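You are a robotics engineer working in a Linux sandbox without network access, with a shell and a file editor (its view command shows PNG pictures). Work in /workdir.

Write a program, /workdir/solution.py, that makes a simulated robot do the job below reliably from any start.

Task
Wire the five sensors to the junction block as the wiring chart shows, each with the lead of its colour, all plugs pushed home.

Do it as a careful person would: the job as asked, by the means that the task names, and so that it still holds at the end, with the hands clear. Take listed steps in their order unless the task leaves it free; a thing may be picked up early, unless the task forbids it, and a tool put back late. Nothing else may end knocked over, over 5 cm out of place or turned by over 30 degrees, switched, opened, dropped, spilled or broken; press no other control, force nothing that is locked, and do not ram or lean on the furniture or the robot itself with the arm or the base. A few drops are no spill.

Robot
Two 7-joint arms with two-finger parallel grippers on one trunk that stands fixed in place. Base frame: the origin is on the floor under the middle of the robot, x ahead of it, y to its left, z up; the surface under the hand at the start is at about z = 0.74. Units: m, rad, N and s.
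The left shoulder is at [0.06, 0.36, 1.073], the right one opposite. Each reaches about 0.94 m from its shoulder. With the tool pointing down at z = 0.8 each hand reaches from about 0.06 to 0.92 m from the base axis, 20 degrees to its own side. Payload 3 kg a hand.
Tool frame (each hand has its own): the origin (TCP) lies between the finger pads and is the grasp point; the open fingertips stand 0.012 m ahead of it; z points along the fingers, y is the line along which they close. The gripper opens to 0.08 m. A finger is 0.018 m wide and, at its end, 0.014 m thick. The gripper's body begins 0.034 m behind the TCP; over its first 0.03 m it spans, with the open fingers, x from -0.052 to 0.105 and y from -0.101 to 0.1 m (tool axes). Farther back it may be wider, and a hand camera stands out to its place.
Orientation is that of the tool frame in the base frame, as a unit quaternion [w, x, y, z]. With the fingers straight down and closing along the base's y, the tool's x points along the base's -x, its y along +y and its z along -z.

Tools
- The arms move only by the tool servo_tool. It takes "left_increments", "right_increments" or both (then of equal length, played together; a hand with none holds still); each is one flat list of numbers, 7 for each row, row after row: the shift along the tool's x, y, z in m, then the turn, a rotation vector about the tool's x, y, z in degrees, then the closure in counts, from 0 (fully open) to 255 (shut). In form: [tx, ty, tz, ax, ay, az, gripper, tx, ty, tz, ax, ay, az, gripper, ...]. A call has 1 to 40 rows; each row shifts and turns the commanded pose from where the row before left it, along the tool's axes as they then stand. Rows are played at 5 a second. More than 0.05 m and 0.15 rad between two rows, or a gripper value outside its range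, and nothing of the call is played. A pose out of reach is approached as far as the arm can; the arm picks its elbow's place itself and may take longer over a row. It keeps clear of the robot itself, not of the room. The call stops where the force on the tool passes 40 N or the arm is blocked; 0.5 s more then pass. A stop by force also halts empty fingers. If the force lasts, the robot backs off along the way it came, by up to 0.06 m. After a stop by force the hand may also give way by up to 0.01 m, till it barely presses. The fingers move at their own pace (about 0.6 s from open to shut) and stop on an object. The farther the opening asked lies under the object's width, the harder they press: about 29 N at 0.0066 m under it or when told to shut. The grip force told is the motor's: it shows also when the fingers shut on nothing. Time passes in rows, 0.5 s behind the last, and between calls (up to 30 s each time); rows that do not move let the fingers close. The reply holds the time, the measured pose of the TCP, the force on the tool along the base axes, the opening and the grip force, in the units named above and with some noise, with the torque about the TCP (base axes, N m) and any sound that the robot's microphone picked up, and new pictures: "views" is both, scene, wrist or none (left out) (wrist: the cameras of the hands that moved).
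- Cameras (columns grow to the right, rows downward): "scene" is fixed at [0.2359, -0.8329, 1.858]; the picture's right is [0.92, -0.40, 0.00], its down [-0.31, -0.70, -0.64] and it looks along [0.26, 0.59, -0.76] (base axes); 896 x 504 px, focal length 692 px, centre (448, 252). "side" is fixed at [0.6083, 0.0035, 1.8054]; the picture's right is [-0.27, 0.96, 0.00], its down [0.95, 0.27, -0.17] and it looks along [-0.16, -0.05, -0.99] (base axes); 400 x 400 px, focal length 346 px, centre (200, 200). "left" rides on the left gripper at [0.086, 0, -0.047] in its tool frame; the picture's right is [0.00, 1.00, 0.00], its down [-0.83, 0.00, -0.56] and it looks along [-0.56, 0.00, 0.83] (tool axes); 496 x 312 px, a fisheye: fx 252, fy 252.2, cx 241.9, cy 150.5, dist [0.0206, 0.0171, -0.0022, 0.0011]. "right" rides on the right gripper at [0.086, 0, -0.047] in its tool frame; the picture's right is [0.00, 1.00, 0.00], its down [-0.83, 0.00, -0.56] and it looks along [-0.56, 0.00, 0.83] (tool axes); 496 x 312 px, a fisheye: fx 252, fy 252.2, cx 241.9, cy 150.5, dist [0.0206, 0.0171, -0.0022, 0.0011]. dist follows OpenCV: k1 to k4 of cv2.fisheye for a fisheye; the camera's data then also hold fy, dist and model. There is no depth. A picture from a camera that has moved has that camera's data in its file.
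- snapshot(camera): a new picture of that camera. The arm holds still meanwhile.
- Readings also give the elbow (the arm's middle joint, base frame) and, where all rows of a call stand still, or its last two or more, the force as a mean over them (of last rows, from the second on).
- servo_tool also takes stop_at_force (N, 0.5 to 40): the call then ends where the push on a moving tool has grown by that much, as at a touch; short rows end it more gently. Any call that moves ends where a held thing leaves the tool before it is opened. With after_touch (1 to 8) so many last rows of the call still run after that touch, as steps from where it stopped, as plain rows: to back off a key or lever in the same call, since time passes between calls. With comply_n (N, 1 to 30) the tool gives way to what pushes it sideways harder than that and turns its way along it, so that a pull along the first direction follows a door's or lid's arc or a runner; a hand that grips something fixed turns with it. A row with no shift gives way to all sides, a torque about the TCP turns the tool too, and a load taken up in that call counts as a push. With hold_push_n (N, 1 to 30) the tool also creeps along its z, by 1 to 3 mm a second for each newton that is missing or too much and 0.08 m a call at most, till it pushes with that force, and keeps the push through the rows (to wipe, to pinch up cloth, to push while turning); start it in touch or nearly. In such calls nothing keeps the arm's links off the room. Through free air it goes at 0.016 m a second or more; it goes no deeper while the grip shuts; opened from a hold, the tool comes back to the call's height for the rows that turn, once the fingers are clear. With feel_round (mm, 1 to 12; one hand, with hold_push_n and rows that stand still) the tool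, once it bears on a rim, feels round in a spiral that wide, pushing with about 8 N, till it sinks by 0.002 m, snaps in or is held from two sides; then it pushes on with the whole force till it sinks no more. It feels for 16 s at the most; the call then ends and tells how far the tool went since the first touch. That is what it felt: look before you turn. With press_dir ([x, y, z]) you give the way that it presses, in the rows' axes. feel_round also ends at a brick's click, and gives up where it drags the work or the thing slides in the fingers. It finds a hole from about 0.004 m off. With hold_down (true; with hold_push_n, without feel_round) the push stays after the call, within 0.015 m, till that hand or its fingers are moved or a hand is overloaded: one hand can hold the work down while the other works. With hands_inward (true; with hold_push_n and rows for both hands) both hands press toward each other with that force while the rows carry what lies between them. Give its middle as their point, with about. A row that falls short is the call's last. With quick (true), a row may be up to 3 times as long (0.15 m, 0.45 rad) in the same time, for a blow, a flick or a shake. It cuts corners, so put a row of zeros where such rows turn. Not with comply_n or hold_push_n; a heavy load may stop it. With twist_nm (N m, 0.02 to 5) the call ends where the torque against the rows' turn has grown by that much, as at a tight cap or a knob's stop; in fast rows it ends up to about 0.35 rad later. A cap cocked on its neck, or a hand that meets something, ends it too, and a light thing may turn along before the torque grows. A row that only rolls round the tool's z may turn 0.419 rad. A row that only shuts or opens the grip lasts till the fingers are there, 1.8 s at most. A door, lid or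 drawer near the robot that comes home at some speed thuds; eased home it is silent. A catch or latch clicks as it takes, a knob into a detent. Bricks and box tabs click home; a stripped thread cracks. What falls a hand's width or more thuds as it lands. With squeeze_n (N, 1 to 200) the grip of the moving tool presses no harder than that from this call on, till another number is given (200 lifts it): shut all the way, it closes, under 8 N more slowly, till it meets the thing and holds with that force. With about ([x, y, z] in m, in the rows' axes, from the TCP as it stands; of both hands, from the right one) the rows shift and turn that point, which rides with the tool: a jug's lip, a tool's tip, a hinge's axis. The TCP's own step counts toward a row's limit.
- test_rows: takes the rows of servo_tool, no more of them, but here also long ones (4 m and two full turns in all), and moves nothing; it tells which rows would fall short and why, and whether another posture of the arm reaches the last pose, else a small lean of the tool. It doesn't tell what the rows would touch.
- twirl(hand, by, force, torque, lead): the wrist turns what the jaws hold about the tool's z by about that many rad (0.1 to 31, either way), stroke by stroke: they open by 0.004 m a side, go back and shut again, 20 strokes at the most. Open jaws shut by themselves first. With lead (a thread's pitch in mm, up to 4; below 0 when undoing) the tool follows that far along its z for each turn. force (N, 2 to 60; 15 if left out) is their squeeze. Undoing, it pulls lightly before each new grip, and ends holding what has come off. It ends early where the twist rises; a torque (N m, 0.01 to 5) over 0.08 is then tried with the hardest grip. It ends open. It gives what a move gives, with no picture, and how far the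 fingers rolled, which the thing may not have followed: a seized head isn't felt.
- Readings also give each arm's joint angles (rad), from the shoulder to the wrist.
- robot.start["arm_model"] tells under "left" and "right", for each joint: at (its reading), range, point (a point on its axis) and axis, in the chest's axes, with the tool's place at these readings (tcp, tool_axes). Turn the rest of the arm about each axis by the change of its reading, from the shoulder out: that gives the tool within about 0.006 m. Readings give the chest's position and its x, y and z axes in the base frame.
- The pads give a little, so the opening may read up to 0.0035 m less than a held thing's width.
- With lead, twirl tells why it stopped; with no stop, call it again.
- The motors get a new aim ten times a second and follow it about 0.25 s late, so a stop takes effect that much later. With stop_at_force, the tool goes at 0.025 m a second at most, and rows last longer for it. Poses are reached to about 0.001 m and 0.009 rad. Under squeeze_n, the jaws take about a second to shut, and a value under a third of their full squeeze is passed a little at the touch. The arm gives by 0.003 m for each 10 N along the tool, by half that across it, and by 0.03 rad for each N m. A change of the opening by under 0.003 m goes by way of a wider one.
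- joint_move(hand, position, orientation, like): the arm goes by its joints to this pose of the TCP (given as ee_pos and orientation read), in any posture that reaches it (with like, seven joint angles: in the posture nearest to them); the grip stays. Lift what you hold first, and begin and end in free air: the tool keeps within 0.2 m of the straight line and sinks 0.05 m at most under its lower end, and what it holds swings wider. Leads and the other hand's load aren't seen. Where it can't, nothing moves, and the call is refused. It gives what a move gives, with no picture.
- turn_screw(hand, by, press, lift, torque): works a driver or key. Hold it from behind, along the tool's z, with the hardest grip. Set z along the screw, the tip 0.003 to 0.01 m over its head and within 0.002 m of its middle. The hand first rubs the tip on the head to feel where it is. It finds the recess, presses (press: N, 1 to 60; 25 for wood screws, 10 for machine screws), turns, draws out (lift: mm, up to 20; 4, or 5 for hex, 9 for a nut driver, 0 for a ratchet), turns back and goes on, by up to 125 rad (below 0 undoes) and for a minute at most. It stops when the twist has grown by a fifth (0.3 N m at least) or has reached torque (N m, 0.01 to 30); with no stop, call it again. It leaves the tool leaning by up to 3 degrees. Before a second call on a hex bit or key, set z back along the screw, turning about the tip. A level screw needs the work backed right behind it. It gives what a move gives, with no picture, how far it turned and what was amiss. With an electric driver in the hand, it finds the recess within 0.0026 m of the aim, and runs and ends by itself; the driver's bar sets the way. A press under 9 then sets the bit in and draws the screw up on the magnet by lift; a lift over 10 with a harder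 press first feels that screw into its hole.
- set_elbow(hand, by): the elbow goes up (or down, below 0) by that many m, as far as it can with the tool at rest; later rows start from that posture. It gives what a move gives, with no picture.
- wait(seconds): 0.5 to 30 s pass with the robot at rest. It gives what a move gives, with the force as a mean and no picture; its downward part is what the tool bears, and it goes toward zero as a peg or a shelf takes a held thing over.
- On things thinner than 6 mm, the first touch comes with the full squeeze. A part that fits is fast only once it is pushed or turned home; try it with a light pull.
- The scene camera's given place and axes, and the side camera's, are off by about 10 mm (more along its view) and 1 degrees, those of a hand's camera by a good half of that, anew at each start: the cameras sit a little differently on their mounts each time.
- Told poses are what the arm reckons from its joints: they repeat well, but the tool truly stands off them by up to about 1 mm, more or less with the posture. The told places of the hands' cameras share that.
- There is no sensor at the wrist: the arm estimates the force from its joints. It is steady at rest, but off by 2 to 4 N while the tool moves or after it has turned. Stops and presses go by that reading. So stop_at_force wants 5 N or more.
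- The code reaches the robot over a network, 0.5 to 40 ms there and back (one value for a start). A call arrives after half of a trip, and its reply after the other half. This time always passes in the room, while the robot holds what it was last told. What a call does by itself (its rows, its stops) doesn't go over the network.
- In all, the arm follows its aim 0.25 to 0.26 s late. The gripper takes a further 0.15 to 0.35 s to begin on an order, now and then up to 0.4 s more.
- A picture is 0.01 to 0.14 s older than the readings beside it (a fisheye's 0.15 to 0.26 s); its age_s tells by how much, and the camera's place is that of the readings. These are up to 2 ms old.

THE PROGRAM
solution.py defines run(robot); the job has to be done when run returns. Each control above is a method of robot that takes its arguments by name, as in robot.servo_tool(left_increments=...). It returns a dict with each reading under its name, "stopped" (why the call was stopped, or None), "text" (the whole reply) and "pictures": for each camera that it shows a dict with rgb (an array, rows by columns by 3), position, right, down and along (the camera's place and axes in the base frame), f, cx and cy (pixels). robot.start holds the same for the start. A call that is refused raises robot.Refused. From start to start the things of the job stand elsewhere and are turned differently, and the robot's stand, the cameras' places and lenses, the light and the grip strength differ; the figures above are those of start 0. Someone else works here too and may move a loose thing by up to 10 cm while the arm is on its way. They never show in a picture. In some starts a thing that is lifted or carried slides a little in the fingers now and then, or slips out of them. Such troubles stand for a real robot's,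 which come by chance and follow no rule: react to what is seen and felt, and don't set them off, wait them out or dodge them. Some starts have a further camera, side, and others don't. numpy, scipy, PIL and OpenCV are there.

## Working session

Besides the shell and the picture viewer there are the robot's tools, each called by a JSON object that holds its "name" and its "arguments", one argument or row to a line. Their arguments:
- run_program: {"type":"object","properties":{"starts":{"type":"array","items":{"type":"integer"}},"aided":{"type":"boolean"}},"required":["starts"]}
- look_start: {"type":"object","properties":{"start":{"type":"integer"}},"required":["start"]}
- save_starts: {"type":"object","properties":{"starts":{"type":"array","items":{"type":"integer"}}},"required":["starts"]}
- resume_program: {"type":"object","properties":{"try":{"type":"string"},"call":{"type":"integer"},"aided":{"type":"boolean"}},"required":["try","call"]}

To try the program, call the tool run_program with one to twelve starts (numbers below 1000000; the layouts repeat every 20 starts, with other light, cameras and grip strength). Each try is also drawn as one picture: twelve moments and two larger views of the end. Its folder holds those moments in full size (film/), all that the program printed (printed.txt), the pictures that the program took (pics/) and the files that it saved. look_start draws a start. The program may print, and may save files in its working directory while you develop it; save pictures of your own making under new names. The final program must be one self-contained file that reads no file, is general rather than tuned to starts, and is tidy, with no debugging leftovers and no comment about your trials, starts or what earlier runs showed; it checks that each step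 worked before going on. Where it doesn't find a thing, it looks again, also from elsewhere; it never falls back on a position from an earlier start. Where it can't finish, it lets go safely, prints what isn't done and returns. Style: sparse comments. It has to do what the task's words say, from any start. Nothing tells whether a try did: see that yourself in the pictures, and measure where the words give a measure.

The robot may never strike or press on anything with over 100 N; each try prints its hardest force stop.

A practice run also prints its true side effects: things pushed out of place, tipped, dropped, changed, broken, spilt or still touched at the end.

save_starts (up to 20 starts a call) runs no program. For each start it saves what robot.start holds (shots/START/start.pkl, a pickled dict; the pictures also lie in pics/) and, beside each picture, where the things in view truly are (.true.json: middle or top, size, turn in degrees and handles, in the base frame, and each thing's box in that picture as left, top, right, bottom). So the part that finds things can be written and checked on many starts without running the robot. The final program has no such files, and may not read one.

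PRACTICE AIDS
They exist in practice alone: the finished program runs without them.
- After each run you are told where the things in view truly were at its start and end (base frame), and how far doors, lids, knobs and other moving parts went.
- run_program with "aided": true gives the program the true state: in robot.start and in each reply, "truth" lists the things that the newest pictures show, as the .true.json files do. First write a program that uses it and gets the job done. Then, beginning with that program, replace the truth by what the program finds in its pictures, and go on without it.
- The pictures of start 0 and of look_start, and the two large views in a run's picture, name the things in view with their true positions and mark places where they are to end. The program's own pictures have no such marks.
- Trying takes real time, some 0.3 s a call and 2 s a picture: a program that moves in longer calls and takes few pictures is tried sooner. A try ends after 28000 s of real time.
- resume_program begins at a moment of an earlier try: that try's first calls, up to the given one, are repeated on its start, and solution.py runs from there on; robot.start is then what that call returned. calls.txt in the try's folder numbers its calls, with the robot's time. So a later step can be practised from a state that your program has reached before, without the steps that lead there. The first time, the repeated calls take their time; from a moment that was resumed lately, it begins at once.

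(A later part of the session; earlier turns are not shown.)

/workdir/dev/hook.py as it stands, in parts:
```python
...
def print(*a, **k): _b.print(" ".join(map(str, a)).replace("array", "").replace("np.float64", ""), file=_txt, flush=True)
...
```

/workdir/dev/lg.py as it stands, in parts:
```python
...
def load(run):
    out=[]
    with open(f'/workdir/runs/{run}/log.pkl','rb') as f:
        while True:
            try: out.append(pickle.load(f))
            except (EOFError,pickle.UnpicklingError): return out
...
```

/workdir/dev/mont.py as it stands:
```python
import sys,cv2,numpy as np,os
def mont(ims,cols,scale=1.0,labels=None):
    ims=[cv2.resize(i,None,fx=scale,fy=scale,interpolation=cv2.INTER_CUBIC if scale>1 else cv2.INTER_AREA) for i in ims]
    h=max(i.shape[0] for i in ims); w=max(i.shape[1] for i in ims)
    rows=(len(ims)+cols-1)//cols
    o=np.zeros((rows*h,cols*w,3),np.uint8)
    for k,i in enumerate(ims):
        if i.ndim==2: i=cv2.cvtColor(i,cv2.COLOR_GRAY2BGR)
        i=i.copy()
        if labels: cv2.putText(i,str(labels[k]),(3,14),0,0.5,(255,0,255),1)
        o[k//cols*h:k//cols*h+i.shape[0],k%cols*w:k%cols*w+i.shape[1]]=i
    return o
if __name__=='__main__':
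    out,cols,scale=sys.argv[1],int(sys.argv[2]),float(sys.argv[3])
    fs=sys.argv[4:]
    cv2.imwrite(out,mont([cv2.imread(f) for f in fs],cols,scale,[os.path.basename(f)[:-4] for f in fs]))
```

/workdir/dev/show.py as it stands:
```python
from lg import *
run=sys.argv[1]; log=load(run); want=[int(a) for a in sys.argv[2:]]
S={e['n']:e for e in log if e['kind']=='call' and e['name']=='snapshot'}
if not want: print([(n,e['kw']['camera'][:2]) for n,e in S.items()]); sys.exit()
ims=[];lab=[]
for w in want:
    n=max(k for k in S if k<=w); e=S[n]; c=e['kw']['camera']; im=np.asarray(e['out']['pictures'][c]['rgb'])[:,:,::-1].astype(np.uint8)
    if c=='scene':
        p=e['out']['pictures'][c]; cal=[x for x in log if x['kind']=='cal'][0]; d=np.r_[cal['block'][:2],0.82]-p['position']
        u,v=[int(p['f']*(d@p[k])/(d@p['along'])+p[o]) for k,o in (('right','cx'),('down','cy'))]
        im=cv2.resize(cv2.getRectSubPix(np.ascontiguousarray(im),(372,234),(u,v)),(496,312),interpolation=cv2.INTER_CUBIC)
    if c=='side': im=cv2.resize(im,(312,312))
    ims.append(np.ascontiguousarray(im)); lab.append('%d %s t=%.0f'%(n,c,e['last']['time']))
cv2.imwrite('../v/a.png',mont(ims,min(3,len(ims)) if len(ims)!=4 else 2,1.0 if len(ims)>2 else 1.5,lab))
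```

```bash
cd /workdir && grep -v -e recheck -e closed -e heard -e entered runs/011_start0/out.txt | cut -c1-170 | head -90
```

```text
38 t=58 survey [0.07 0.57 0.96 0.99] [ 0.5069 -0.0498 -0.0271] 0.740053837576176 ['B1 to X5', 'B2 to X1', 'B3 to X7', 'B4 to X2', 'B5 to X4'] [([ 0.2,  0. , -0. ]), ([-0.
38 t=58 order ['B5', 'B4', 'B3', 'B2', 'B1'] 0.6
44 t=83 == plugs black [False, False] ('0.57', ([-121.,  195.,    6.]), 'dip 0', ([ 0.4, -0.8, -0.5]))
44 t=83 grasps left ready cost 5.0 along -7 gap 21 ang [250.   0.  47.] | left ready cost 5.0 along -7 gap 21 ang [250.   0.  47.] |
53 t=102 held 0.48 along -6.4 under 8.5 tilt 45.9 [ 0.3 -0.1 -0.4] 13.0
54 t=105 insertion [169.9729 -44.125    0.    ] 0.0
56 t=110 hover [-0.8 -0.   0.5] [2] None
59 t=114 pushed [-0.1  0.  -0.1] [-0.5  2.7 10.1] None
62 t=119 order ['B5', 'B4', 'B3', 'B2', 'B1'] 0.6
68 t=128 == plugs black [True, False] ('0.42', ([-66., 122.,  14.]), 'dip 35', ([-0.1, -1.8,  1.5]))
68 t=128 grasps right ready cost 2.5 along -15 gap 21 ang [153.   0.   6.] | right ready cost 2.5 along -15 gap 21 ang [153.   0.   6.] |
78 t=152 held 0.51 along -13.1 under 10.5 tilt 30.5 [0.3 0.5 0.1] 12.5
79 t=155 insertion [244.9729 -59.5      0.    ] 0.0
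81 t=161 hover [ 0.4 -0.5  0.2] [0] None
84 t=165 pushed [-0.   0.4  0.1] [ 2.1  1.  10.3] None
87 t=170 order ['B4', 'B3', 'B2', 'B1'] 0.6
93 t=182 == plugs purple [False, False] ('0.47', ([ -42., -166.,    7.]), 'dip 1', ([-0.2,  0.3,  0.2])) ('0.45', ([ -83., -141.,    7.]), 'dip 2', ([0.2, 0.4, 0.1]))
93 t=182 grasps left ready cost 0.0 along -7 gap 30 ang [57.  0. 45.] | left ready cost 0.0 along -7 gap 30 ang [57.  0. 45.] |
a move of the left arm ended early: the arm fell short
95 t=193 SETBACK purple [ -83. -141.    7.] [ -42. -166.    7.] hands (([ -87., -400.,  340.]), (79.8)) (([ -85., -128.,  149.]), (30.2))
98 t=197 order ['B4', 'B3', 'B2', 'B1'] 0.6
105 t=209 == plugs purple [False, False] ('0.48', ([ -83., -141.,    7.]), 'dip 0', ([0.2, 0.4, 0.2])) ('0.48', ([ -42., -166.,    7.]), 'dip 0', ([-0.1, -0. , -0.4]))
105 t=209 grasps left ready cost 0.0 along -7 gap 30 ang [58.  0. 47.] | left ready cost 0.0 along -7 gap 30 ang [58.  0. 47.] |
115 t=235 held 0.34 along -7.9 under 8.6 tilt 46.6 [-0.2 -0.4  0.8] 12.7
116 t=237 insertion [174.9729 -43.375    0.    ] 0.0
118 t=242 hover [ 0.2 -0.7  0.1] [0] None
121 t=246 pushed [ 0.4 -0.5 -0.4] [-1.2  1.6  9.6] None
124 t=252 order ['B4', 'B3', 'B2', 'B1'] 0.6
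137 t=271 == plugs purple [True, False] ('0.44', ([ 123., -153.,   12.]), 'dip 19', ([0.5, 0.1, 0.6]))
137 t=271 grasps right CABLE 0.05 cost 11.1 along -1 gap 18 ang [325.   0.   0.] | left ready cost 130.9 along -13 gap 21 ang [-23.  15.  16.] |
142 t=288 aside [   7. -184.   15.] [265.   0.   0.] 1.5 level 0.18
147 t=299 order ['B4', 'B3', 'B2', 'B1'] 0.6
153 t=309 == plugs purple [True, False] ('0.47', ([  16., -246.,    7.]), 'dip 3', ([-0.6, -0. , -0.9]))
153 t=309 grasps left ready cost 1.2 along -11 gap 30 ang [-84.   0.  38.] | left ready cost 1.2 along -11 gap 30 ang [-84.   0.  38.] |
165 t=342 held 0.37 along -10.1 under 7.9 tilt 42.1 [-1.  -0.6 -0.1] 13.0
166 t=345 insertion [114.9729 -47.875    0.    ] 0.0
168 t=351 hover [ 0.1 -0.8  1. ] [1] None
171 t=355 pushed [-0.  -0.5  0.6] [ 0.2 -1.   8.8] None
174 t=360 order ['B3', 'B2', 'B1'] 0.6
180 t=369 == plugs green [False, False] ('0.46', ([256., 173.,   6.]), 'dip 0', ([-0.4,  0.3, -0.6])) ('0.45', ([211., 192.,   6.]), 'dip -0', ([-0.5,  0.4, -0.5]))
180 t=369 grasps left ready cost 5.1 along -11 gap 30 ang [261.  15.  47.] | left ready cost 5.1 along -11 gap 30 ang [261.  15.  47.] |
189 t=388 held 0.42 along -11.7 under 7.9 tilt 48.1 [-0.8  0.3 -0.1] 13.0
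190 t=391 insertion [169.9729 -41.875    0.    ] 0.0
192 t=396 hover [ 0.2 -0.   1.1] [2] None
   [194 t=399] stopped in row 9 (left hand): the force on the tool changed by as much as was asked; the commanded pose now lies on the row's line, as far along as the too
195 t=401 pushed [-0.8 -0.4 -0.3] [-0.8  2.3  9.5] None
198 t=406 order ['B3', 'B2', 'B1'] 0.6
204 t=415 == plugs green [True, False] ('0.45', ([121., 157.,   7.]), 'dip 0', ([ 0.2, -0.2, -0.1]))
204 t=415 grasps left ready cost 5.9 along -11 gap 30 ang [  2. -15.  41.] | left ready cost 5.9 along -11 gap 30 ang [  2. -15.  41.] |
a move of the left arm ended early: the arm fell short
205 t=420 SETBACK green [-25. -24.  47.] [121. 157.   7.] hands (([ -87., -400.,  339.]), (79.8)) (([168., 179., 176.]), (30.4))
208 t=422 order ['B3', 'B2', 'B1'] 0.6
214 t=430 == plugs green [True, False] ('0.43', ([121., 156.,   7.]), 'dip 0', ([-0.1, -0.6,  0.1]))
214 t=430 grasps left ready cost 7.3 along -11 gap 30 ang [  2. -15.  41.] | left ready cost 7.3 along -11 gap 30 ang [  2. -15.  41.] |
223 t=457 held 0.32 along 5.4 under 14.5 tilt 50.4 [-11.6   0.2 -12.8] 13.0
224 t=461 insertion [ 69.9729 -39.625    0.    ] 73.2
227 t=465 held 0.32 along 4.3 under 13.5 tilt 48.9 [-10.    0.2 -12.2] 13.0
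228 t=469 insertion [ 69.9729 -41.125    0.    ] 70.4
228 t=469 aside [ -25. -284.   18.] [-90.  41.   0.] 2.8 level 0.17
   [232 t=482] stopped in row 8 (left hand): the force on the tool changed by as much as was asked; the commanded pose now lies on the row's line, as far along as the too
234 t=485 order ['B3', 'B2', 'B1'] 0.6
247 t=510 == plugs green [True, False] ('0.44', ([ -18., -186.,    6.]), 'dip 0', ([ 0.1,  0.4, -0.6]))
247 t=510 grasps right CABLE 0.04 cost 11.9 along -2 gap 18 ang [ 105. -180.   30.] | left ready cost 14.7 along -3 gap 30 ang [-60.   0.  29.] |
   [250 t=520] stopped in row 9 (right hand): the force on the tool changed by as much as was asked; the commanded pose now lies on the row's line, as far along as the to
250 t=520 down [-2.7  0.3  3.5] [-0.2 -1.3  1.7] stopped in row 9 (right hand): the force on the tool changed by as much as was asked; the commanded pose now lies on the 
the hand met something on its way down
250 t=520 SETBACK green [-25. -24.  47.] [ -21. -191.    9.] hands (([ -42., -146.,   19.]), (6.5)) (([-86., 498., 344.]), (26.0))
253 t=523 order ['B3', 'B2', 'B1'] 0.6
259 t=530 == plugs green [True, False] ('0.46', ([ -34., -194.,    6.]), 'dip 0', ([ 0.3,  0.5, -0.6]))
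259 t=530 grasps left ready cost 0.8 along -7 gap 30 ang [-67.   0.  35.] | left ready cost 0.8 along -7 gap 30 ang [-67.   0.  35.] |
269 t=561 held 0.32 along -2.0 under 3.9 tilt 24.1 [ -4.7  -0.7 -10.4] 13.0
270 t=563 insertion [119.9729 -65.875    0.    ] 14.6
272 t=570 hover [-4.7  6.2  8.5] [11] None
   [274 t=572] stopped in row 6 (left hand): the force on the tool changed by as much as was asked; the commanded pose now lies on the row's line, as far along as the too
278 t=580 held 0.29 along 8.6 under 5.3 tilt 33.1 [-14.8   0.1 -15.3] 13.0
279 t=583 insertion [119.9729 -56.875    0.    ] 235.2
279 t=583 aside [ -25. -284.   18.] [-90.  35.   0.] 0.8 level 0.15
a move of the left arm ended early: the arm fell short
280 t=588 SETBACK green [-25. -24.  47.] [ -48. -174.  138.] hands (([ -89., -400.,  340.]), (79.6)) (([ -51., -182.,  151.]), (13.0))
283 t=591 order ['B3', 'B2', 'B1'] 0.6
290 t=604 == plugs green [True, False] ('0.46', ([  43., -153.,    7.]), 'dip -4', ([ 0.2,  0.6, -1.6]))
290 t=604 grasps right MOVE cost 9.9 along -6 gap 30 ang [177. 165.  30.] | left ready cost 12.5 along -10 gap 21 ang [12.  0. 33.] |
lead B3 to X7 has moved
292 t=611 SETBACK green [-25. -24.  47.] [  34. -143.    8.] hands (([  36., -154.,   55.]), (29.9)) (([-87., 500., 339.]), (26.0))
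295 t=615 order ['B3', 'B2', 'B1'] 0.6
301 t=623 == plugs green [True, False] ('0.41', ([  39., -139.,    7.]), 'dip 0', ([-1.1,  0.8, -0.6]))
301 t=623 grasps left ready cost 17.6 along -7 gap 30 ang [26. 15. 29.] | left ready cost 17.6 along -7 gap 30 ang [26. 15. 29.] |
lead B3 to X7 has moved
304 t=635 SETBACK green [-25. -24.  47.] [  72. -175.    7.] hands (([ -89., -400.,  340.]), (79.8)) (([  33., -141.,   55.]), (29.9))
307 t=639 order ['B3', 'B2', 'B1'] 0.6
```

```bash
cd /workdir/dev && wc -l parts/* | tr '\n' ' '; cat > t2.py <<'E'
from lg import *
for r in ('011_start0','011_start1'):
    log=load(r); prev=None
    for e in log:
        if e['kind']=='call' and e['name']=='servo_tool':
            h=[k for k in e['kw'] if 'incr' in k][0].split('_')[0]
            ex={k:v for k,v in e['out'].items() if ' hand' in k}
            if ex: print(r,e['n'],e['kw'],str(ex)[:150],'\n      ',np.round(prev[h+'_joint angles'],2),np.round(e['out'][h+'_joint angles'],2))
            prev=e['out']
print(log[0]['start']['arm_model']['left']['range'])
E
python3 t2.py | head -36; python3 show.py 011_start0 68 137 223 269 259 301
```

```text
  204 parts/p1.py   221 parts/p2.py   191 parts/p3.py   125 parts/p4.py    87 parts/p5.py   149 parts/p6.py   339 parts/p7.py  1316 total 011_start0 95 {'left_increments': 24} {'left hand out of reach, approached as far as the arm can': 'row 20 (row 20: the arm would meet the other arm; short by 0.025 m and 0.07 rad)'} 
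       [ 2.13  0.71 -2.47  2.56  0.45  1.22 -0.63] [ 1.75  1.03 -0.87  1.39  0.08  1.39 -1.09]
011_start0 194 {'left_increments': 9, 'stop_at_force': 10} {'stopped in row 9 (left hand)': "the force on the tool changed by as much as was asked; the commanded pose now lies on the row's line, as far along a 
       [ 1.69  0.85 -0.63  2.2   0.94 -0.24  0.18] [ 1.66  0.86 -0.6   2.19  0.93 -0.26  0.19]
011_start0 205 {'left_increments': 37} {'left hand out of reach, approached as far as the arm can': 'row 9 (row 9: the arm is stretched; short by 0.002 m and 0.07 rad)'} 
       [ 0.75  0.98 -0.87  1.4   1.28  1.68  0.72] [ 0.45  1.3  -0.71  0.47  0.87  2.19  0.29]
011_start0 208 {'left_increments': 8} {'left hand out of reach, approached as far as the arm can': 'row 2 (row 2: the arm is stretched; short by 0.008 m and 0.0 rad)'} 
       [ 0.45  1.3  -0.71  0.48  0.87  2.19  0.29] [ 0.42  1.31 -0.68  0.42  0.85  2.21  0.32]
011_start0 232 {'left_increments': 8, 'stop_at_force': 6} {'stopped in row 8 (left hand)': "the force on the tool changed by as much as was asked; the commanded pose now lies on the row's line, as far along a 
       [ 0.37  1.4   0.86  1.3  -0.85  0.25 -3.51] [ 0.38  1.43  0.85  1.27 -0.85  0.24 -3.53]
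011_start0 250 {'right_increments': 9, 'stop_at_force': 7} {'stopped in row 9 (right hand)': "the force on the tool changed by as much as was asked; the commanded pose now lies on the row's line, as far along  
       [ 1.21  0.64 -0.9   2.42  1.48  1.    0.42] [ 1.18  0.67 -0.86  2.4   1.5   1.01  0.4 ]
011_start0 274 {'left_increments': 9, 'stop_at_force': 10} {'stopped in row 6 (left hand)': "the force on the tool changed by as much as was asked; the commanded pose now lies on the row's line, as far along a 
       [-0.37  1.4   1.04  1.91 -0.22 -0.42 -1.15] [-0.37  1.4   1.04  1.91 -0.22 -0.42 -1.14]
011_start0 280 {'left_increments': 40} {'left hand out of reach, approached as far as the arm can': 'row 20 (row 20: the arm would meet the other arm; short by 0.003 m and 0.07 rad)'} 
       [ 0.96  0.38  0.05  2.19  1.15  0.11 -0.07] [ 1.01  0.95  0.02  1.03 -0.17  1.47 -1.33]
011_start0 283 {'left_increments': 8} {'left hand out of reach, approached as far as the arm can': 'row 8 (row 8: the arm would meet the other arm; short by 0.004 m and 0.0 rad)'} 
       [ 1.01  0.95  0.02  1.03 -0.17  1.47 -1.33] [ 0.98  0.96  0.1   0.81 -0.23  1.7  -1.33]
011_start0 330 {'left_increments': 40} {'left hand out of reach, approached as far as the arm can': 'row 21 (row 21: the arm would meet the other arm; short by 0.005 m and 0.122 rad)'} 
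       [ 0.6   0.4   0.41  2.24  0.78 -0.    0.2 ] [ 0.82  0.96  0.36  1.05 -0.45  1.46 -1.34]
011_start0 333 {'left_increments': 8} {'left hand out of reach, approached as far as the arm can': 'row 2 (row 2: the arm would meet the other arm; short by 0.011 m and 0.0 rad)'} 
       [ 0.82  0.96  0.36  1.05 -0.45  1.46 -1.34] [ 0.82  0.96  0.36  1.05 -0.44  1.46 -1.34]
011_start0 357 {'right_increments': 8, 'stop_at_force': 6} {'stopped in row 8 (right hand)': "the force on the tool changed by as much as was asked; the commanded pose now lies on the row's line, as far along  
       [ 1.27  1.25 -0.44  0.96 -0.17  1.56 -0.78] [ 1.26  1.29 -0.42  0.93 -0.16  1.56 -0.77]
011_start0 380 {'left_increments': 9, 'stop_at_force': 10} {'stopped in row 9 (left hand)': "the force on the tool changed by as much as was asked; the commanded pose now lies on the row's line, as far along a 
       [ 0.7   0.51 -0.16  2.19  1.93  0.62 -2.5 ] [ 0.7   0.52 -0.15  2.18  1.94  0.62 -2.52]
011_start0 413 {'left_increments': 9, 'stop_at_force': 10} {'stopped in row 8 (left hand)': "the force on the tool changed by as much as was asked; the commanded pose now lies on the row's line, as far along a 
       [ 0.99  0.79 -0.6   1.84  1.92  0.84 -2.17] [ 1.    0.81 -0.62  1.84  1.93  0.86 -2.17]
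011_start0 466 {'right_increments': 17} {'right hand out of reach, approached as far as the arm can': 'row 4 (row 4: joint 5, 6 at its end (1 is at the shoulder); short by 0.008 m and 0.07 r 
       [ 1.92  0.7  -0.83  2.07  2.44 -0.38 -1.23] [ 1.62  0.64 -0.74  1.89  2.86 -0.57 -1.74]
011_start0 468 {'right_increments': 14} {'right hand out of reach, approached as far as the arm can': 'row 2 (row 2: joint 5, 6 at its end (1 is at the shoulder); short by 0.011 m and 0.07 r 
       [ 1.62  0.64 -0.74  1.89  2.86 -0.57 -1.74] [ 1.6   0.63 -0.74  1.9   2.87 -0.56 -1.74]
011_start0 470 {'right_increments': 14} {'right hand out of reach, approached as far as the arm can': 'row 2 (row 2: joint 5, 6 at its end (1 is at the shoulder); short by 0.01 m and 0.07 ra 
       [ 1.6   0.63 -0.74  1.9   2.87 -0.56 -1.74] [ 1.57  0.62 -0.73  1.9   2.88 -0.57 -1.75]
011_start0 472 {'right_increments': 14} {'right hand out of reach, approached as far as the arm can': 'row 2 (row 2: joint 5, 6 at its end (1 is at the shoulder); short by 0.01 m and 0.07 ra 
       [ 1.57  0.62 -0.73  1.9   2.88 -0.57 -1.75] [ 1.54  0.61 -0.7   1.9   2.88 -0.57 -1.76]
```

View /workdir/v/a.png

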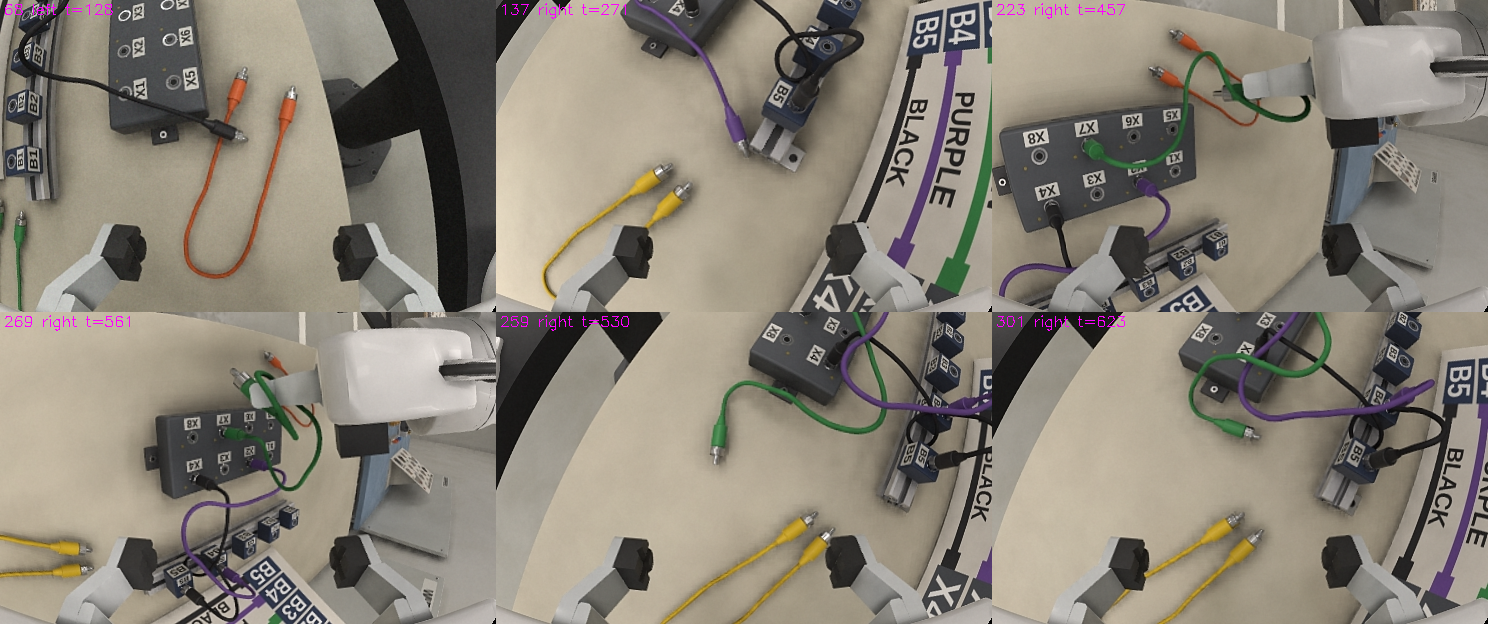

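```bash
cd /workdir && cat > dev/o.sh <<'E'
grep -v -e recheck -e closed -e 'heard: snap' -e entered -e order -e 'stopped in row' -e survey /workdir/runs/$1/out.txt | sed -e 's/  */ /g; s/\[ /[/g; s/(\[/[/g; s/\])/]/g; s/\. / /g; s/\.\]/]/g' | cut -c1-${2:-150}
E
sh dev/o.sh 011_start1 | head -60; cd dev; python3 t2.py | tail -1
```

```text
44 t=80 == plugs black [False, False] ('0.44', [-50., 222., 6], 'dip 0', [0.8, 0.3, -0 ]) ('0.37', [-119., 214., 6], 'dip 0', [-0.3, -0.2, -0.1])
44 t=80 grasps left ready cost 4.7 along -11 gap 21 ang [272 0 47] | left ready cost 4.7 along -11 gap 21 ang [272 0 47] |
53 t=101 held 0.44 along -9.4 under 9.6 tilt 47.0 [-0 0.3 0 ] 12.7
54 t=105 insertion [169.9959 -43 0 ] 0.0
56 t=110 hover [0.2 0.2 0.2] [1] None
59 t=114 pushed [1.7 -0.5 1 ] [-0.8 0.7 8.4] None
60 t=115 pushed [1.8 -0.4 -0.8] [-2.5 2.9 12.7] None
69 t=129 == plugs black [True, False] ('0.42', [-56., 162., 12], 'dip 28', [0 , 0.4, -0.4])
69 t=129 grasps right ready cost 8.6 along -14 gap 30 ang [155 15 20] | right ready cost 8.6 along -14 gap 30 ang [155 15 20] |
79 t=154 held 0.42 along -2.9 under 15.1 tilt 27.5 [-0.1 -0.3 0.4] 12.5
80 t=157 insertion [244.9959 -62.5 0 ] 0.5
82 t=164 hover [0.8 -0.4 -0.4] [5] None
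88 t=176 held 0.46 along -3.7 under 15.1 tilt 27.9 [0.9 -1 0.7] 12.5
89 t=179 insertion [244.9959 -62.125 0 ] 0.0
91 t=185 hover [-0.2 -0.3 -0.2] [5] None
94 t=190 pushed [1 -0.5 -0.3] [0.9 -2.3 9.2] None
95 t=191 pushed [0.8 -0.6 -2.2] [1.1 -1.1 10.6] None
104 t=207 == plugs purple [False, False] ('0.39', [-67., -220., 6], 'dip 0', [-0 , -0.3, -1 ]) ('0.38', [-24., -196., 6], 'dip 0', [-0.2, -0.4, 0.1])
104 t=207 grasps right ready cost 0.0 along -7 gap 30 ang [128 0 47] | right ready cost 0.0 along -7 gap 30 ang [128 0 47] |
113 t=225 held 0.36 along -6.9 under 7.9 tilt 48.5 [0.5 -0.2 -0.4] 12.9
114 t=229 insertion [179.9959 -41.5 0 ] 0.0
116 t=234 hover [-0.7 0.2 0.2] [2] None
119 t=238 pushed [-0.1 -0.1 -1 ] [-1.9 -1.8 8.8] None
134 t=262 == plugs purple [True, False] ('0.36', [-92., -113., 8], 'dip 0', [-1.4, -0.4, -0.7])
134 t=262 grasps left ready cost 8.7 along -3 gap 30 ang [168 -15 29] | left ready cost 8.7 along -3 gap 30 ang [168 -15 29] |
144 t=285 held 0.25 along -1.2 under 10.7 tilt 36.5 [-0.9 0.1 0 ] 12.9
145 t=288 insertion [114.9959 -53.5 0 ] 0.3
147 t=294 hover [-0.3 -1.2 0.9] [2] None
153 t=305 held 0.33 along -1.1 under 10.8 tilt 35.4 [-1.2 -0.3 0.1] 12.9
154 t=308 insertion [119.9959 -54.625 0 ] 0.5
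156 t=314 hover [0.1 -0.8 0.3] [1] None
159 t=319 aside [48 283 18] [85 29 0] 2.4 level 0.17
170 t=341 == plugs purple [True, False] ('0.42', [46., 200., 13], 'dip 30', [-0.8, -0 , 0.3])
170 t=341 grasps left ready cost 1.5 along -14 gap 30 ang [45 0 5] | left ready cost 1.5 along -14 gap 30 ang [45 0 5] |
179 t=368 held 0.36 along -17.2 under 6.6 tilt 33.1 [-0.1 -0.3 0.1] 12.7
180 t=372 insertion [114.9959 -56.875 0 ] 0.1
182 t=378 hover [0.1 0.2 0.6] [1] None
185 t=382 pushed [-1 -0.3 3.7] [1.4 0.7 9.8] None
186 t=383 pushed [-0.8 -0.4 0.2] [1 1.1 8.7] None
195 t=399 == plugs green [False, False] ('0.40', [117., 268., 6], 'dip 0', [0.1, 0.4, -0 ]) ('0.39', [164., 258., 6], 'dip 0', [0.1, 0.9, -0 ])
195 t=399 grasps left ready cost 0.6 along -7 gap 30 ang [259 0 47] | left ready cost 0.6 along -7 gap 30 ang [259 0 47] |
204 t=418 held 0.35 along -4.6 under 9.7 tilt 48.5 [-0.4 -0.4 -0.2] 12.7
205 t=422 insertion [169.9959 -41.5 0 ] 0.0
207 t=427 hover [0.9 -0.2 0.5] [2] None
213 t=437 held 0.34 along -4.1 under 9.5 tilt 48.1 [-1 0.1 -0.4] 12.7
214 t=441 insertion [169.9959 -41.875 0 ] 0.0
216 t=446 hover [0.3 0.2 1.2] [1] None
219 t=450 pushed [-0.5 -0.2 3.3] [1 0.6 10.5] None
220 t=451 pushed [-0.5 -0.4 -0.8] [3.5 0.3 7.5] None
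229 t=467 == plugs green [True, False] ('0.38', [10., 117., 17], 'dip 36', [0.4, -0.1, 1.3])
229 t=467 grasps right CABLE 0.07 cost 18.6 along -4 gap 18 ang [384 0 -20] |
235 t=486 aside [-25 -216 15] [270 0 0] 2.0 level 0.19
264 t=536 == plugs green [True, False] ('0.37', [153., -216., 6], 'dip 0', [0.1, -0.2, -0 ])
264 t=536 grasps right CABLE 0.07 cost 13.1 along -1 gap 18 ang [338 0 30] |
a move of the right arm ended early: the arm fell short
265 t=540 SETBACK green [153 -216 6] [-25 -24 46] hands ([168., -318., 176], (17.7)) ([-188., 500., 340], (80.0))
271 t=551 SETBACK green [153 -216 6] [-25 -24 46] hands ([167., -246., 168], (80.0)) ([-187., 500., 340], (80.0))
 [273 t=552] stops so far: 1
a move of the right arm ended early: the arm fell short
273 t=552 SETBACK green [153 -216 6] [-25 -24 46] hands ([168., -242., 169], (80.0)) ([-187., 500., 340], (80.0))
[[-2.86234, 2.86234], [-1.72788, 1.72788], [-2.86234, 2.86234], [0.10472, 3.03687], [-2.86234, 2.86234], [-0.57596, 3.12414], [-3.64774, 2.07694]]
```

```bash
cd /workdir && grep -e entered -e pushed -e heard runs/011_start1/out.txt | cut -c1-80 | head -40; grep -n -e 'stops so far' -B4 runs/011_start1/out.txt | cut -c1-200 | head -12; cd dev; python3 t2.py | grep -A1 'start1 2[67]' | cut -c1-250; python3 show.py 011_start1 144 229 264
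```

```text
58 t=112 entered [ 1.5 -0.4  5.4] [-1.6  0.9  3.9] None
59 t=114 pushed [ 1.7 -0.5  1. ] [-0.8  0.7  8.4] None
   [60 t=115] heard: snap
60 t=115 pushed [ 1.8 -0.4 -0.8] [-2.5  2.9 12.7] None
84 t=166 entered [-1.4  2.8  7.9] [ 0.1 -0.6  0.6] stopped in row 9 (right hand)
93 t=188 entered [ 0.8 -0.8  4.4] [0.6 0.3 4.6] None
94 t=190 pushed [ 1.  -0.5 -0.3] [ 0.9 -2.3  9.2] None
   [95 t=191] heard: snap
95 t=191 pushed [ 0.8 -0.6 -2.2] [ 1.1 -1.1 10.6] None
118 t=236 entered [ 0.  -0.2  4.9] [-0.3 -1.3  5.6] None
   [119 t=238] heard: snap
119 t=238 pushed [-0.1 -0.1 -1. ] [-1.9 -1.8  8.8] None
149 t=296 entered [-1.9 -2.8  8.6] [-1.9 -0.1  5.1] None
158 t=316 entered [-1.4 -2.6  8.2] [-1.3  1.5  5.1] None
184 t=380 entered [-1.1 -0.8  7.2] [-0.1 -1.1  3.1] None
185 t=382 pushed [-1.  -0.3  3.7] [1.4 0.7 9.8] None
   [186 t=383] heard: snap
186 t=383 pushed [-0.8 -0.4  0.2] [1.  1.1 8.7] None
209 t=429 entered [-1.2 -1.2  7.7] [0.1 1.1 2.7] None
218 t=448 entered [-0.4 -0.3  6.6] [1.7 1.8 3.2] None
219 t=450 pushed [-0.5 -0.2  3.3] [ 1.   0.6 10.5] None
   [220 t=451] heard: snap
220 t=451 pushed [-0.5 -0.4 -0.8] [3.5 0.3 7.5] None
91-264 t=536 grasps right CABLE 0.07 cost 13.1 along -1 gap 18 ang [338.   0.  30.] |
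92-a move of the right arm ended early: the arm fell short
93-265 t=540 SETBACK green [ 153. -216.    6.] [-25. -24.  46.] hands (([ 168., -318.,  176.]), (17.7)) (([-188.,  500.,  340.]), (80.0))
94-268 t=544 order ['B3', 'B2', 'B1'] 0.6
95:   [271 t=551] stops so far: 1 | stopped in row 9 (right hand): the arm was blocked; the commanded pose is now the measured one
96-a move of the right arm ended early: stopped in row 9 (right hand): the arm was blocked; the commanded pose is now the measured one
97-271 t=551 SETBACK green [ 153. -216.    6.] [-25. -24.  46.] hands (([ 167., -246.,  168.]), (80.0)) (([-187.,  500.,  340.]), (80.0))
98-272 t=551 order ['B3', 'B2', 'B1'] 0.6
99:   [273 t=552] stops so far: 1
100-a move of the right arm ended early: the arm fell short
101-273 t=552 SETBACK green [ 153. -216.    6.] [-25. -24.  46.] hands (([ 168., -242.,  169.]), (80.0)) (([-187.,  500.,  340.]), (80.0))
102-274 t=552 order ['B3', 'B2', 'B1'] 0.6
011_start1 265 {'right_increments': 39} {'right hand out of reach, approached as far as the arm can': 'row 5 (row 5: the arm is stretched; short by 0.003 m and 0.105 rad)'} 
       [ 0.08  1.29 -0.73  0.89  1.51  1.86  0.84] [-0.07  1.39 -0.74  0.44  1.49  2.06  0.97]
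011_start1 268 {'right_increments': 8} {'right hand out of reach, approached as far as the arm can': 'row 4 (row 4: the arm is stretched; short by 0.014 m and 0.0 rad)'} 
       [-0.07  1.39 -0.74  0.44  1.49  2.06  0.97] [-0.12  1.34 -0.57  0.43  1.34  2.05  1.  ]
011_start1 271 {'right_increments': 9} {'stopped in row 9 (right hand)': 'the arm was blocked; the commanded pose is now the measured one'} 
       [ 0.32  1.49 -2.59  0.09  2.41  2.03  0.92] [ 0.02  1.54 -2.3   0.09  2.65  2.04  0.97]
011_start1 273 {'right_increments': 9} {'right hand out of reach, approached as far as the arm can': 'row 2 (row 2: joint 4 at its end (1 is at the shoulder); short by 0.014 m and 0.07 rad) 
       [ 0.02  1.54 -2.3   0.09  2.65  2.04  0.97] [ 0.04  1.54 -2.18  0.11  2.5   2.04  0.96]
011_start1 275 {'right_increments': 9} {'right hand out of reach, approached as far as the arm can': 'row 2 (row 2: joint 4 at its end (1 is at the shoulder); short by 0.007 m and 0.035 rad 
       [ 0.04  1.54 -2.18  0.11  2.5   2.04  0.96] [ 0.08  1.51 -1.95  0.11  2.21  2.03  0.94]
011_start1 277 {'right_increments': 8} {'right hand out of reach, approached as far as the arm can': 'row 2 (row 2: joint 4 at its end (1 is at the shoulder); short by 0.008 m and 0.035 rad 
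       [ 0.08  1.51 -1.95  0.11  2.21  2.03  0.94] [ 0.11  1.5  -1.8   0.1   2.01  2.02  0.95]
011_start1 279 {'right_increments': 7} {'right hand out of reach, approached as far as the arm can': 'row 2 (row 2: joint 4 at its end (1 is at the shoulder); short by 0.009 m and 0.052 rad 
       [ 0.11  1.5  -1.8   0.1   2.01  2.02  0.95] [ 0.16  1.48 -1.68  0.1   1.82  2.    0.94]
```

View /workdir/v/a.png

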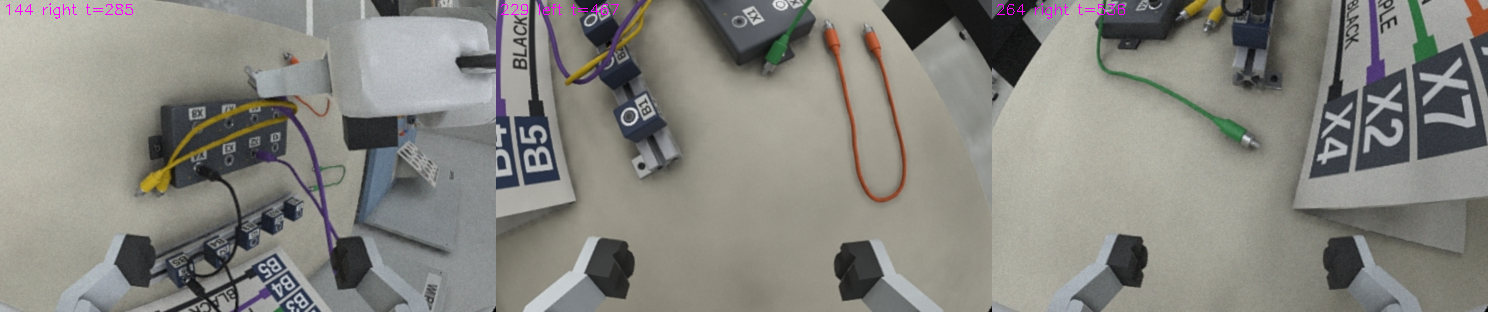

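```bash
cd /workdir/dev; ls; wc -l parts/*.py *.py; cat build.py; cat parts/p1.py
```

```text
base.py
build.py
cam.py
dbg.py
exp1.py
exp2.py
hook.py
lg.py
mont.py
o.sh
parts
show.py
sol.py
t.py
t2.py
   204 parts/p1.py
   221 parts/p2.py
   191 parts/p3.py
   125 parts/p4.py
    87 parts/p5.py
   149 parts/p6.py
   339 parts/p7.py
    45 base.py
     6 build.py
    22 cam.py
    40 dbg.py
    35 exp1.py
    19 exp2.py
    30 hook.py
    30 lg.py
    16 mont.py
    14 show.py
  1316 sol.py
    24 t.py
    10 t2.py
  2923 total
import sys,glob
src=''.join(open(f).read() for f in sorted(glob.glob('/workdir/dev/parts/p*.py')))
open('/workdir/dev/sol.py','w').write(src)
for a in sys.argv[1:]: src+=open('/workdir/dev/'+a).read()
open('/workdir/solution.py','w').write(src)
compile(src,'s','exec')
"""Wire five sensors to a junction block as the wiring chart shows.

A plug is taken off the bench with the hand tilted over its cable, so that a quarter
turn about the jaws' line stands it upright over its socket.
"""
import itertools

import cv2
import numpy as np
from scipy.optimize import least_squares, linear_sum_assignment
from scipy.sparse.csgraph import dijkstra
from scipy.spatial import cKDTree
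from scipy.spatial.transform import Rotation

UP = np.array([0.0, 0.0, 1.0])
BENCH_Z = 0.74

# The hand camera in tool axes: its place, and its right, down and along as columns.
CAMERA_AT = np.array([0.086, 0.0, -0.047])
CAMERA_AXES = np.array([[0, 1, 0], [-0.827, 0, -0.5622], [-0.5622, 0, 0.827]]).T


class Setback(Exception):
    """A step didn't work; the scene has to be looked at anew."""


# ---------------------------------------------------------------- geometry

def unit(v):
    v = np.asarray(v, float)
    return v / (np.linalg.norm(v, axis=-1, keepdims=True) + 1e-12)


def length(v):
    return np.linalg.norm(v, axis=-1)


def wrap(degrees):
    return (degrees + 180.0) % 360.0 - 180.0


def bearing(v):
    return np.degrees(np.arctan2(v[..., 1], v[..., 0]))


def toward(heading, dip=0.0):
    h, d = np.broadcast_arrays(np.radians(heading), np.radians(dip))
    return np.stack([np.cos(h) * np.cos(d), np.sin(h) * np.cos(d), -np.sin(d)], -1)


def grid(*ranges):
    return np.stack(np.meshgrid(*ranges, indexing='ij'), -1).reshape(-1, len(ranges)).astype(float)


def spin(axis, angle):
    """Rotation matrices about one axis for any array of angles (rad)."""
    k = np.cross(np.eye(3), axis)
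    angle = np.asarray(angle)[..., None, None]
    return np.eye(3) + np.sin(angle) * k + (1 - np.cos(angle)) * (k @ k)


def axes_of(pose):
    """Tool axes of poses [x, y, z, heading, pitch, roll].

    The heading is where the camera side faces; a positive pitch raises that side.
    """
    h, p, r = np.moveaxis(np.radians(np.asarray(pose, float)[..., -3:]), -1, 0)
    return spin(UP, h) @ spin([1, 0, 0], r) @ spin([0, -1, 0], p) @ np.diag([1.0, -1.0, -1.0])


def angles_of(axes):
    turn = Rotation.from_matrix(axes @ np.diag([1.0, -1.0, -1.0]))
    return turn.as_euler('ZXY', degrees=True)[..., [0, 2, 1]] * [1, -1, 1]


def pose_with(tool_point, place, angles):
    """Poses with these angles that bring a point of the tool to a place."""
    angles = np.asarray(angles, float)
    position = place - (axes_of(angles) @ np.asarray(tool_point)[..., None])[..., 0]
    return np.concatenate([position, np.broadcast_to(angles, position.shape)], -1)


def shifted(pose, by):
    return pose + np.r_[by, 0, 0, 0]


def climb(score, start, steps, rounds=5):
    """Pattern search for the maximum of a score that takes many points at once."""
    steps = np.array(steps, float)
    moves = grid(*[(0, -1, 1)] * len(steps))
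    moves = moves[np.abs(moves).sum(1) <= 2]
    at = np.array(start, float)
    for _ in range(rounds):
        for _ in range(12):
            values = score(at + moves * steps)
            best = np.argmax(values)
            at = at + moves[best] * steps
            if best == 0:
                break
        steps /= 2
    return at, values[best]


def box(x, y, z):
    return np.array([sorted(x), sorted(y), sorted(z)], float).T


def corners(boxes):
    return np.concatenate([grid(*b.T) for b in boxes])


def finger_boxes(gap):
    g = gap / 2
    shapes = [(0.009, 0.0, 0.0145, -0.008, 0.012), (0.010, 0.004, 0.021, -0.018, -0.008),
              (0.011, 0.004, 0.027, -0.036, -0.018)]
    return [box((-w, w), (side * (g + a), side * (g + b)), (back, front))
            for w, a, b, back, front in shapes for side in (-1, 1)]


PALM = box((-0.020, 0.020), (-0.102, 0.102), (-0.110, -0.034))
HAND = [PALM,
        box((-0.030, 0.030), (-0.070, 0.070), (-0.110, -0.060)),
        box((-0.052, -0.020), (-0.019, 0.019), (-0.084, -0.044)),
        box((0.020, 0.080), (-0.006, 0.006), (-0.092, -0.066)),
        box((0.080, 0.096), (-0.013, 0.013), (-0.080, -0.050)),
        box((0.074, 0.107), (-0.013, 0.013), (-0.074, -0.061)),
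        box((-0.045, 0.045), (-0.075, 0.075), (-0.160, -0.105)),
        box((-0.045, 0.045), (-0.045, 0.045), (-0.290, -0.160))]


def box_distance(points, boxes):
    """Signed distance of points from the nearest of some boxes."""
    nearest = np.full(points.shape[:-1], np.inf)
    x, y, z = (np.ascontiguousarray(points[..., i]) for i in range(3))
    for low, high in boxes:
        a, b, c = (np.maximum(lo - v, v - hi) for v, lo, hi in zip((x, y, z), low, high))
        outside = np.sqrt(np.maximum(a, 0) ** 2 + np.maximum(b, 0) ** 2 + np.maximum(c, 0) ** 2)
        nearest = np.minimum(nearest, outside + np.minimum(np.maximum(np.maximum(a, b), c), 0))
    return nearest


# ---------------------------------------------------------------- pictures

class View:
    """A picture of a hand camera. A mount holds the camera's shift and turn, then the arm's offset."""

    def __init__(self, picture, hand, told_position, gap, mount):
        self.hand = hand
        self.rgb = np.asarray(picture['rgb'], np.float32)
        self.grey = self.rgb.mean(2)
        self.focal = np.array([picture['f'], picture.get('fy', picture['f'])])
        self.centre = np.array([picture['cx'], picture['cy']])
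        self.dist = np.array(picture['dist'], float)
        self.told_axes = Rotation.from_matrix(
            np.stack([picture[k] for k in ('right', 'down', 'along')], 1)).as_matrix()
        tool_axes = self.told_axes @ CAMERA_AXES.T
        self.told_position = told_position + tool_axes @ CAMERA_AT
        self.remount(mount)
        self.clear = np.ones(self.grey.shape, np.float32)
        self.hide(finger_boxes(gap), told_position + mount[6:], tool_axes, 5)
        self.layers = {}

    def remount(self, mount):
        self.position = self.told_position + self.told_axes @ mount[:3] + mount[6:]
        self.axes = self.told_axes @ Rotation.from_rotvec(mount[3:6]).as_matrix()

    def hide(self, boxes, position, axes, border):
        for b in boxes:
            hull = cv2.convexHull(np.round(self.project(corners([b]) @ axes.T + position)).astype(np.int32))
            cv2.fillConvexPoly(self.clear, hull, 0)
            cv2.polylines(self.clear, [hull], True, 0, border)

    def _stretch(self, angle):
        a, k = angle * angle, self.dist
        return 1 + a * (k[0] + a * (k[1] + a * (k[2] + a * k[3])))

    def project(self, points):
        local = (points - self.position) @ self.axes
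        off = np.hypot(local[..., 0], local[..., 1]) + 1e-12
        angle = np.arctan2(off, local[..., 2])
        return self.centre + self.focal * local[..., :2] * (angle * self._stretch(angle) / off)[..., None]

    def rays(self, pixels):
        flat = (np.asarray(pixels, float) - self.centre) / self.focal
        angle = radius = length(flat)
        for _ in range(6):
            angle = radius / self._stretch(angle)
        local = np.concatenate([unit(flat) * np.sin(angle)[..., None], np.cos(angle)[..., None]], -1)
        return local @ self.axes.T

    def sample(self, image, points):
        """An image's values at points of the room; zero outside the picture."""
        pixels = np.clip(self.project(points), -9, 9999).reshape(-1, 2).astype(np.float32)
        count = len(pixels)
        pixels = np.resize(pixels, (count // 1024 + 1, 1024, 2))
        values = cv2.remap(image, pixels, None, cv2.INTER_LINEAR)
        return values.reshape(-1, *image.shape[2:])[:count].reshape(points.shape[:-1] + image.shape[2:])

    def patch(self, image, middle, across, down, half, step):
        """A flat rectangle of the room as an upright picture."""
        u, v = (np.arange(-round(h / step), round(h / step) + 1) * step for h in half)
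        return self.sample(image, middle + u[None, :, None] * across + v[:, None, None] * down)
```

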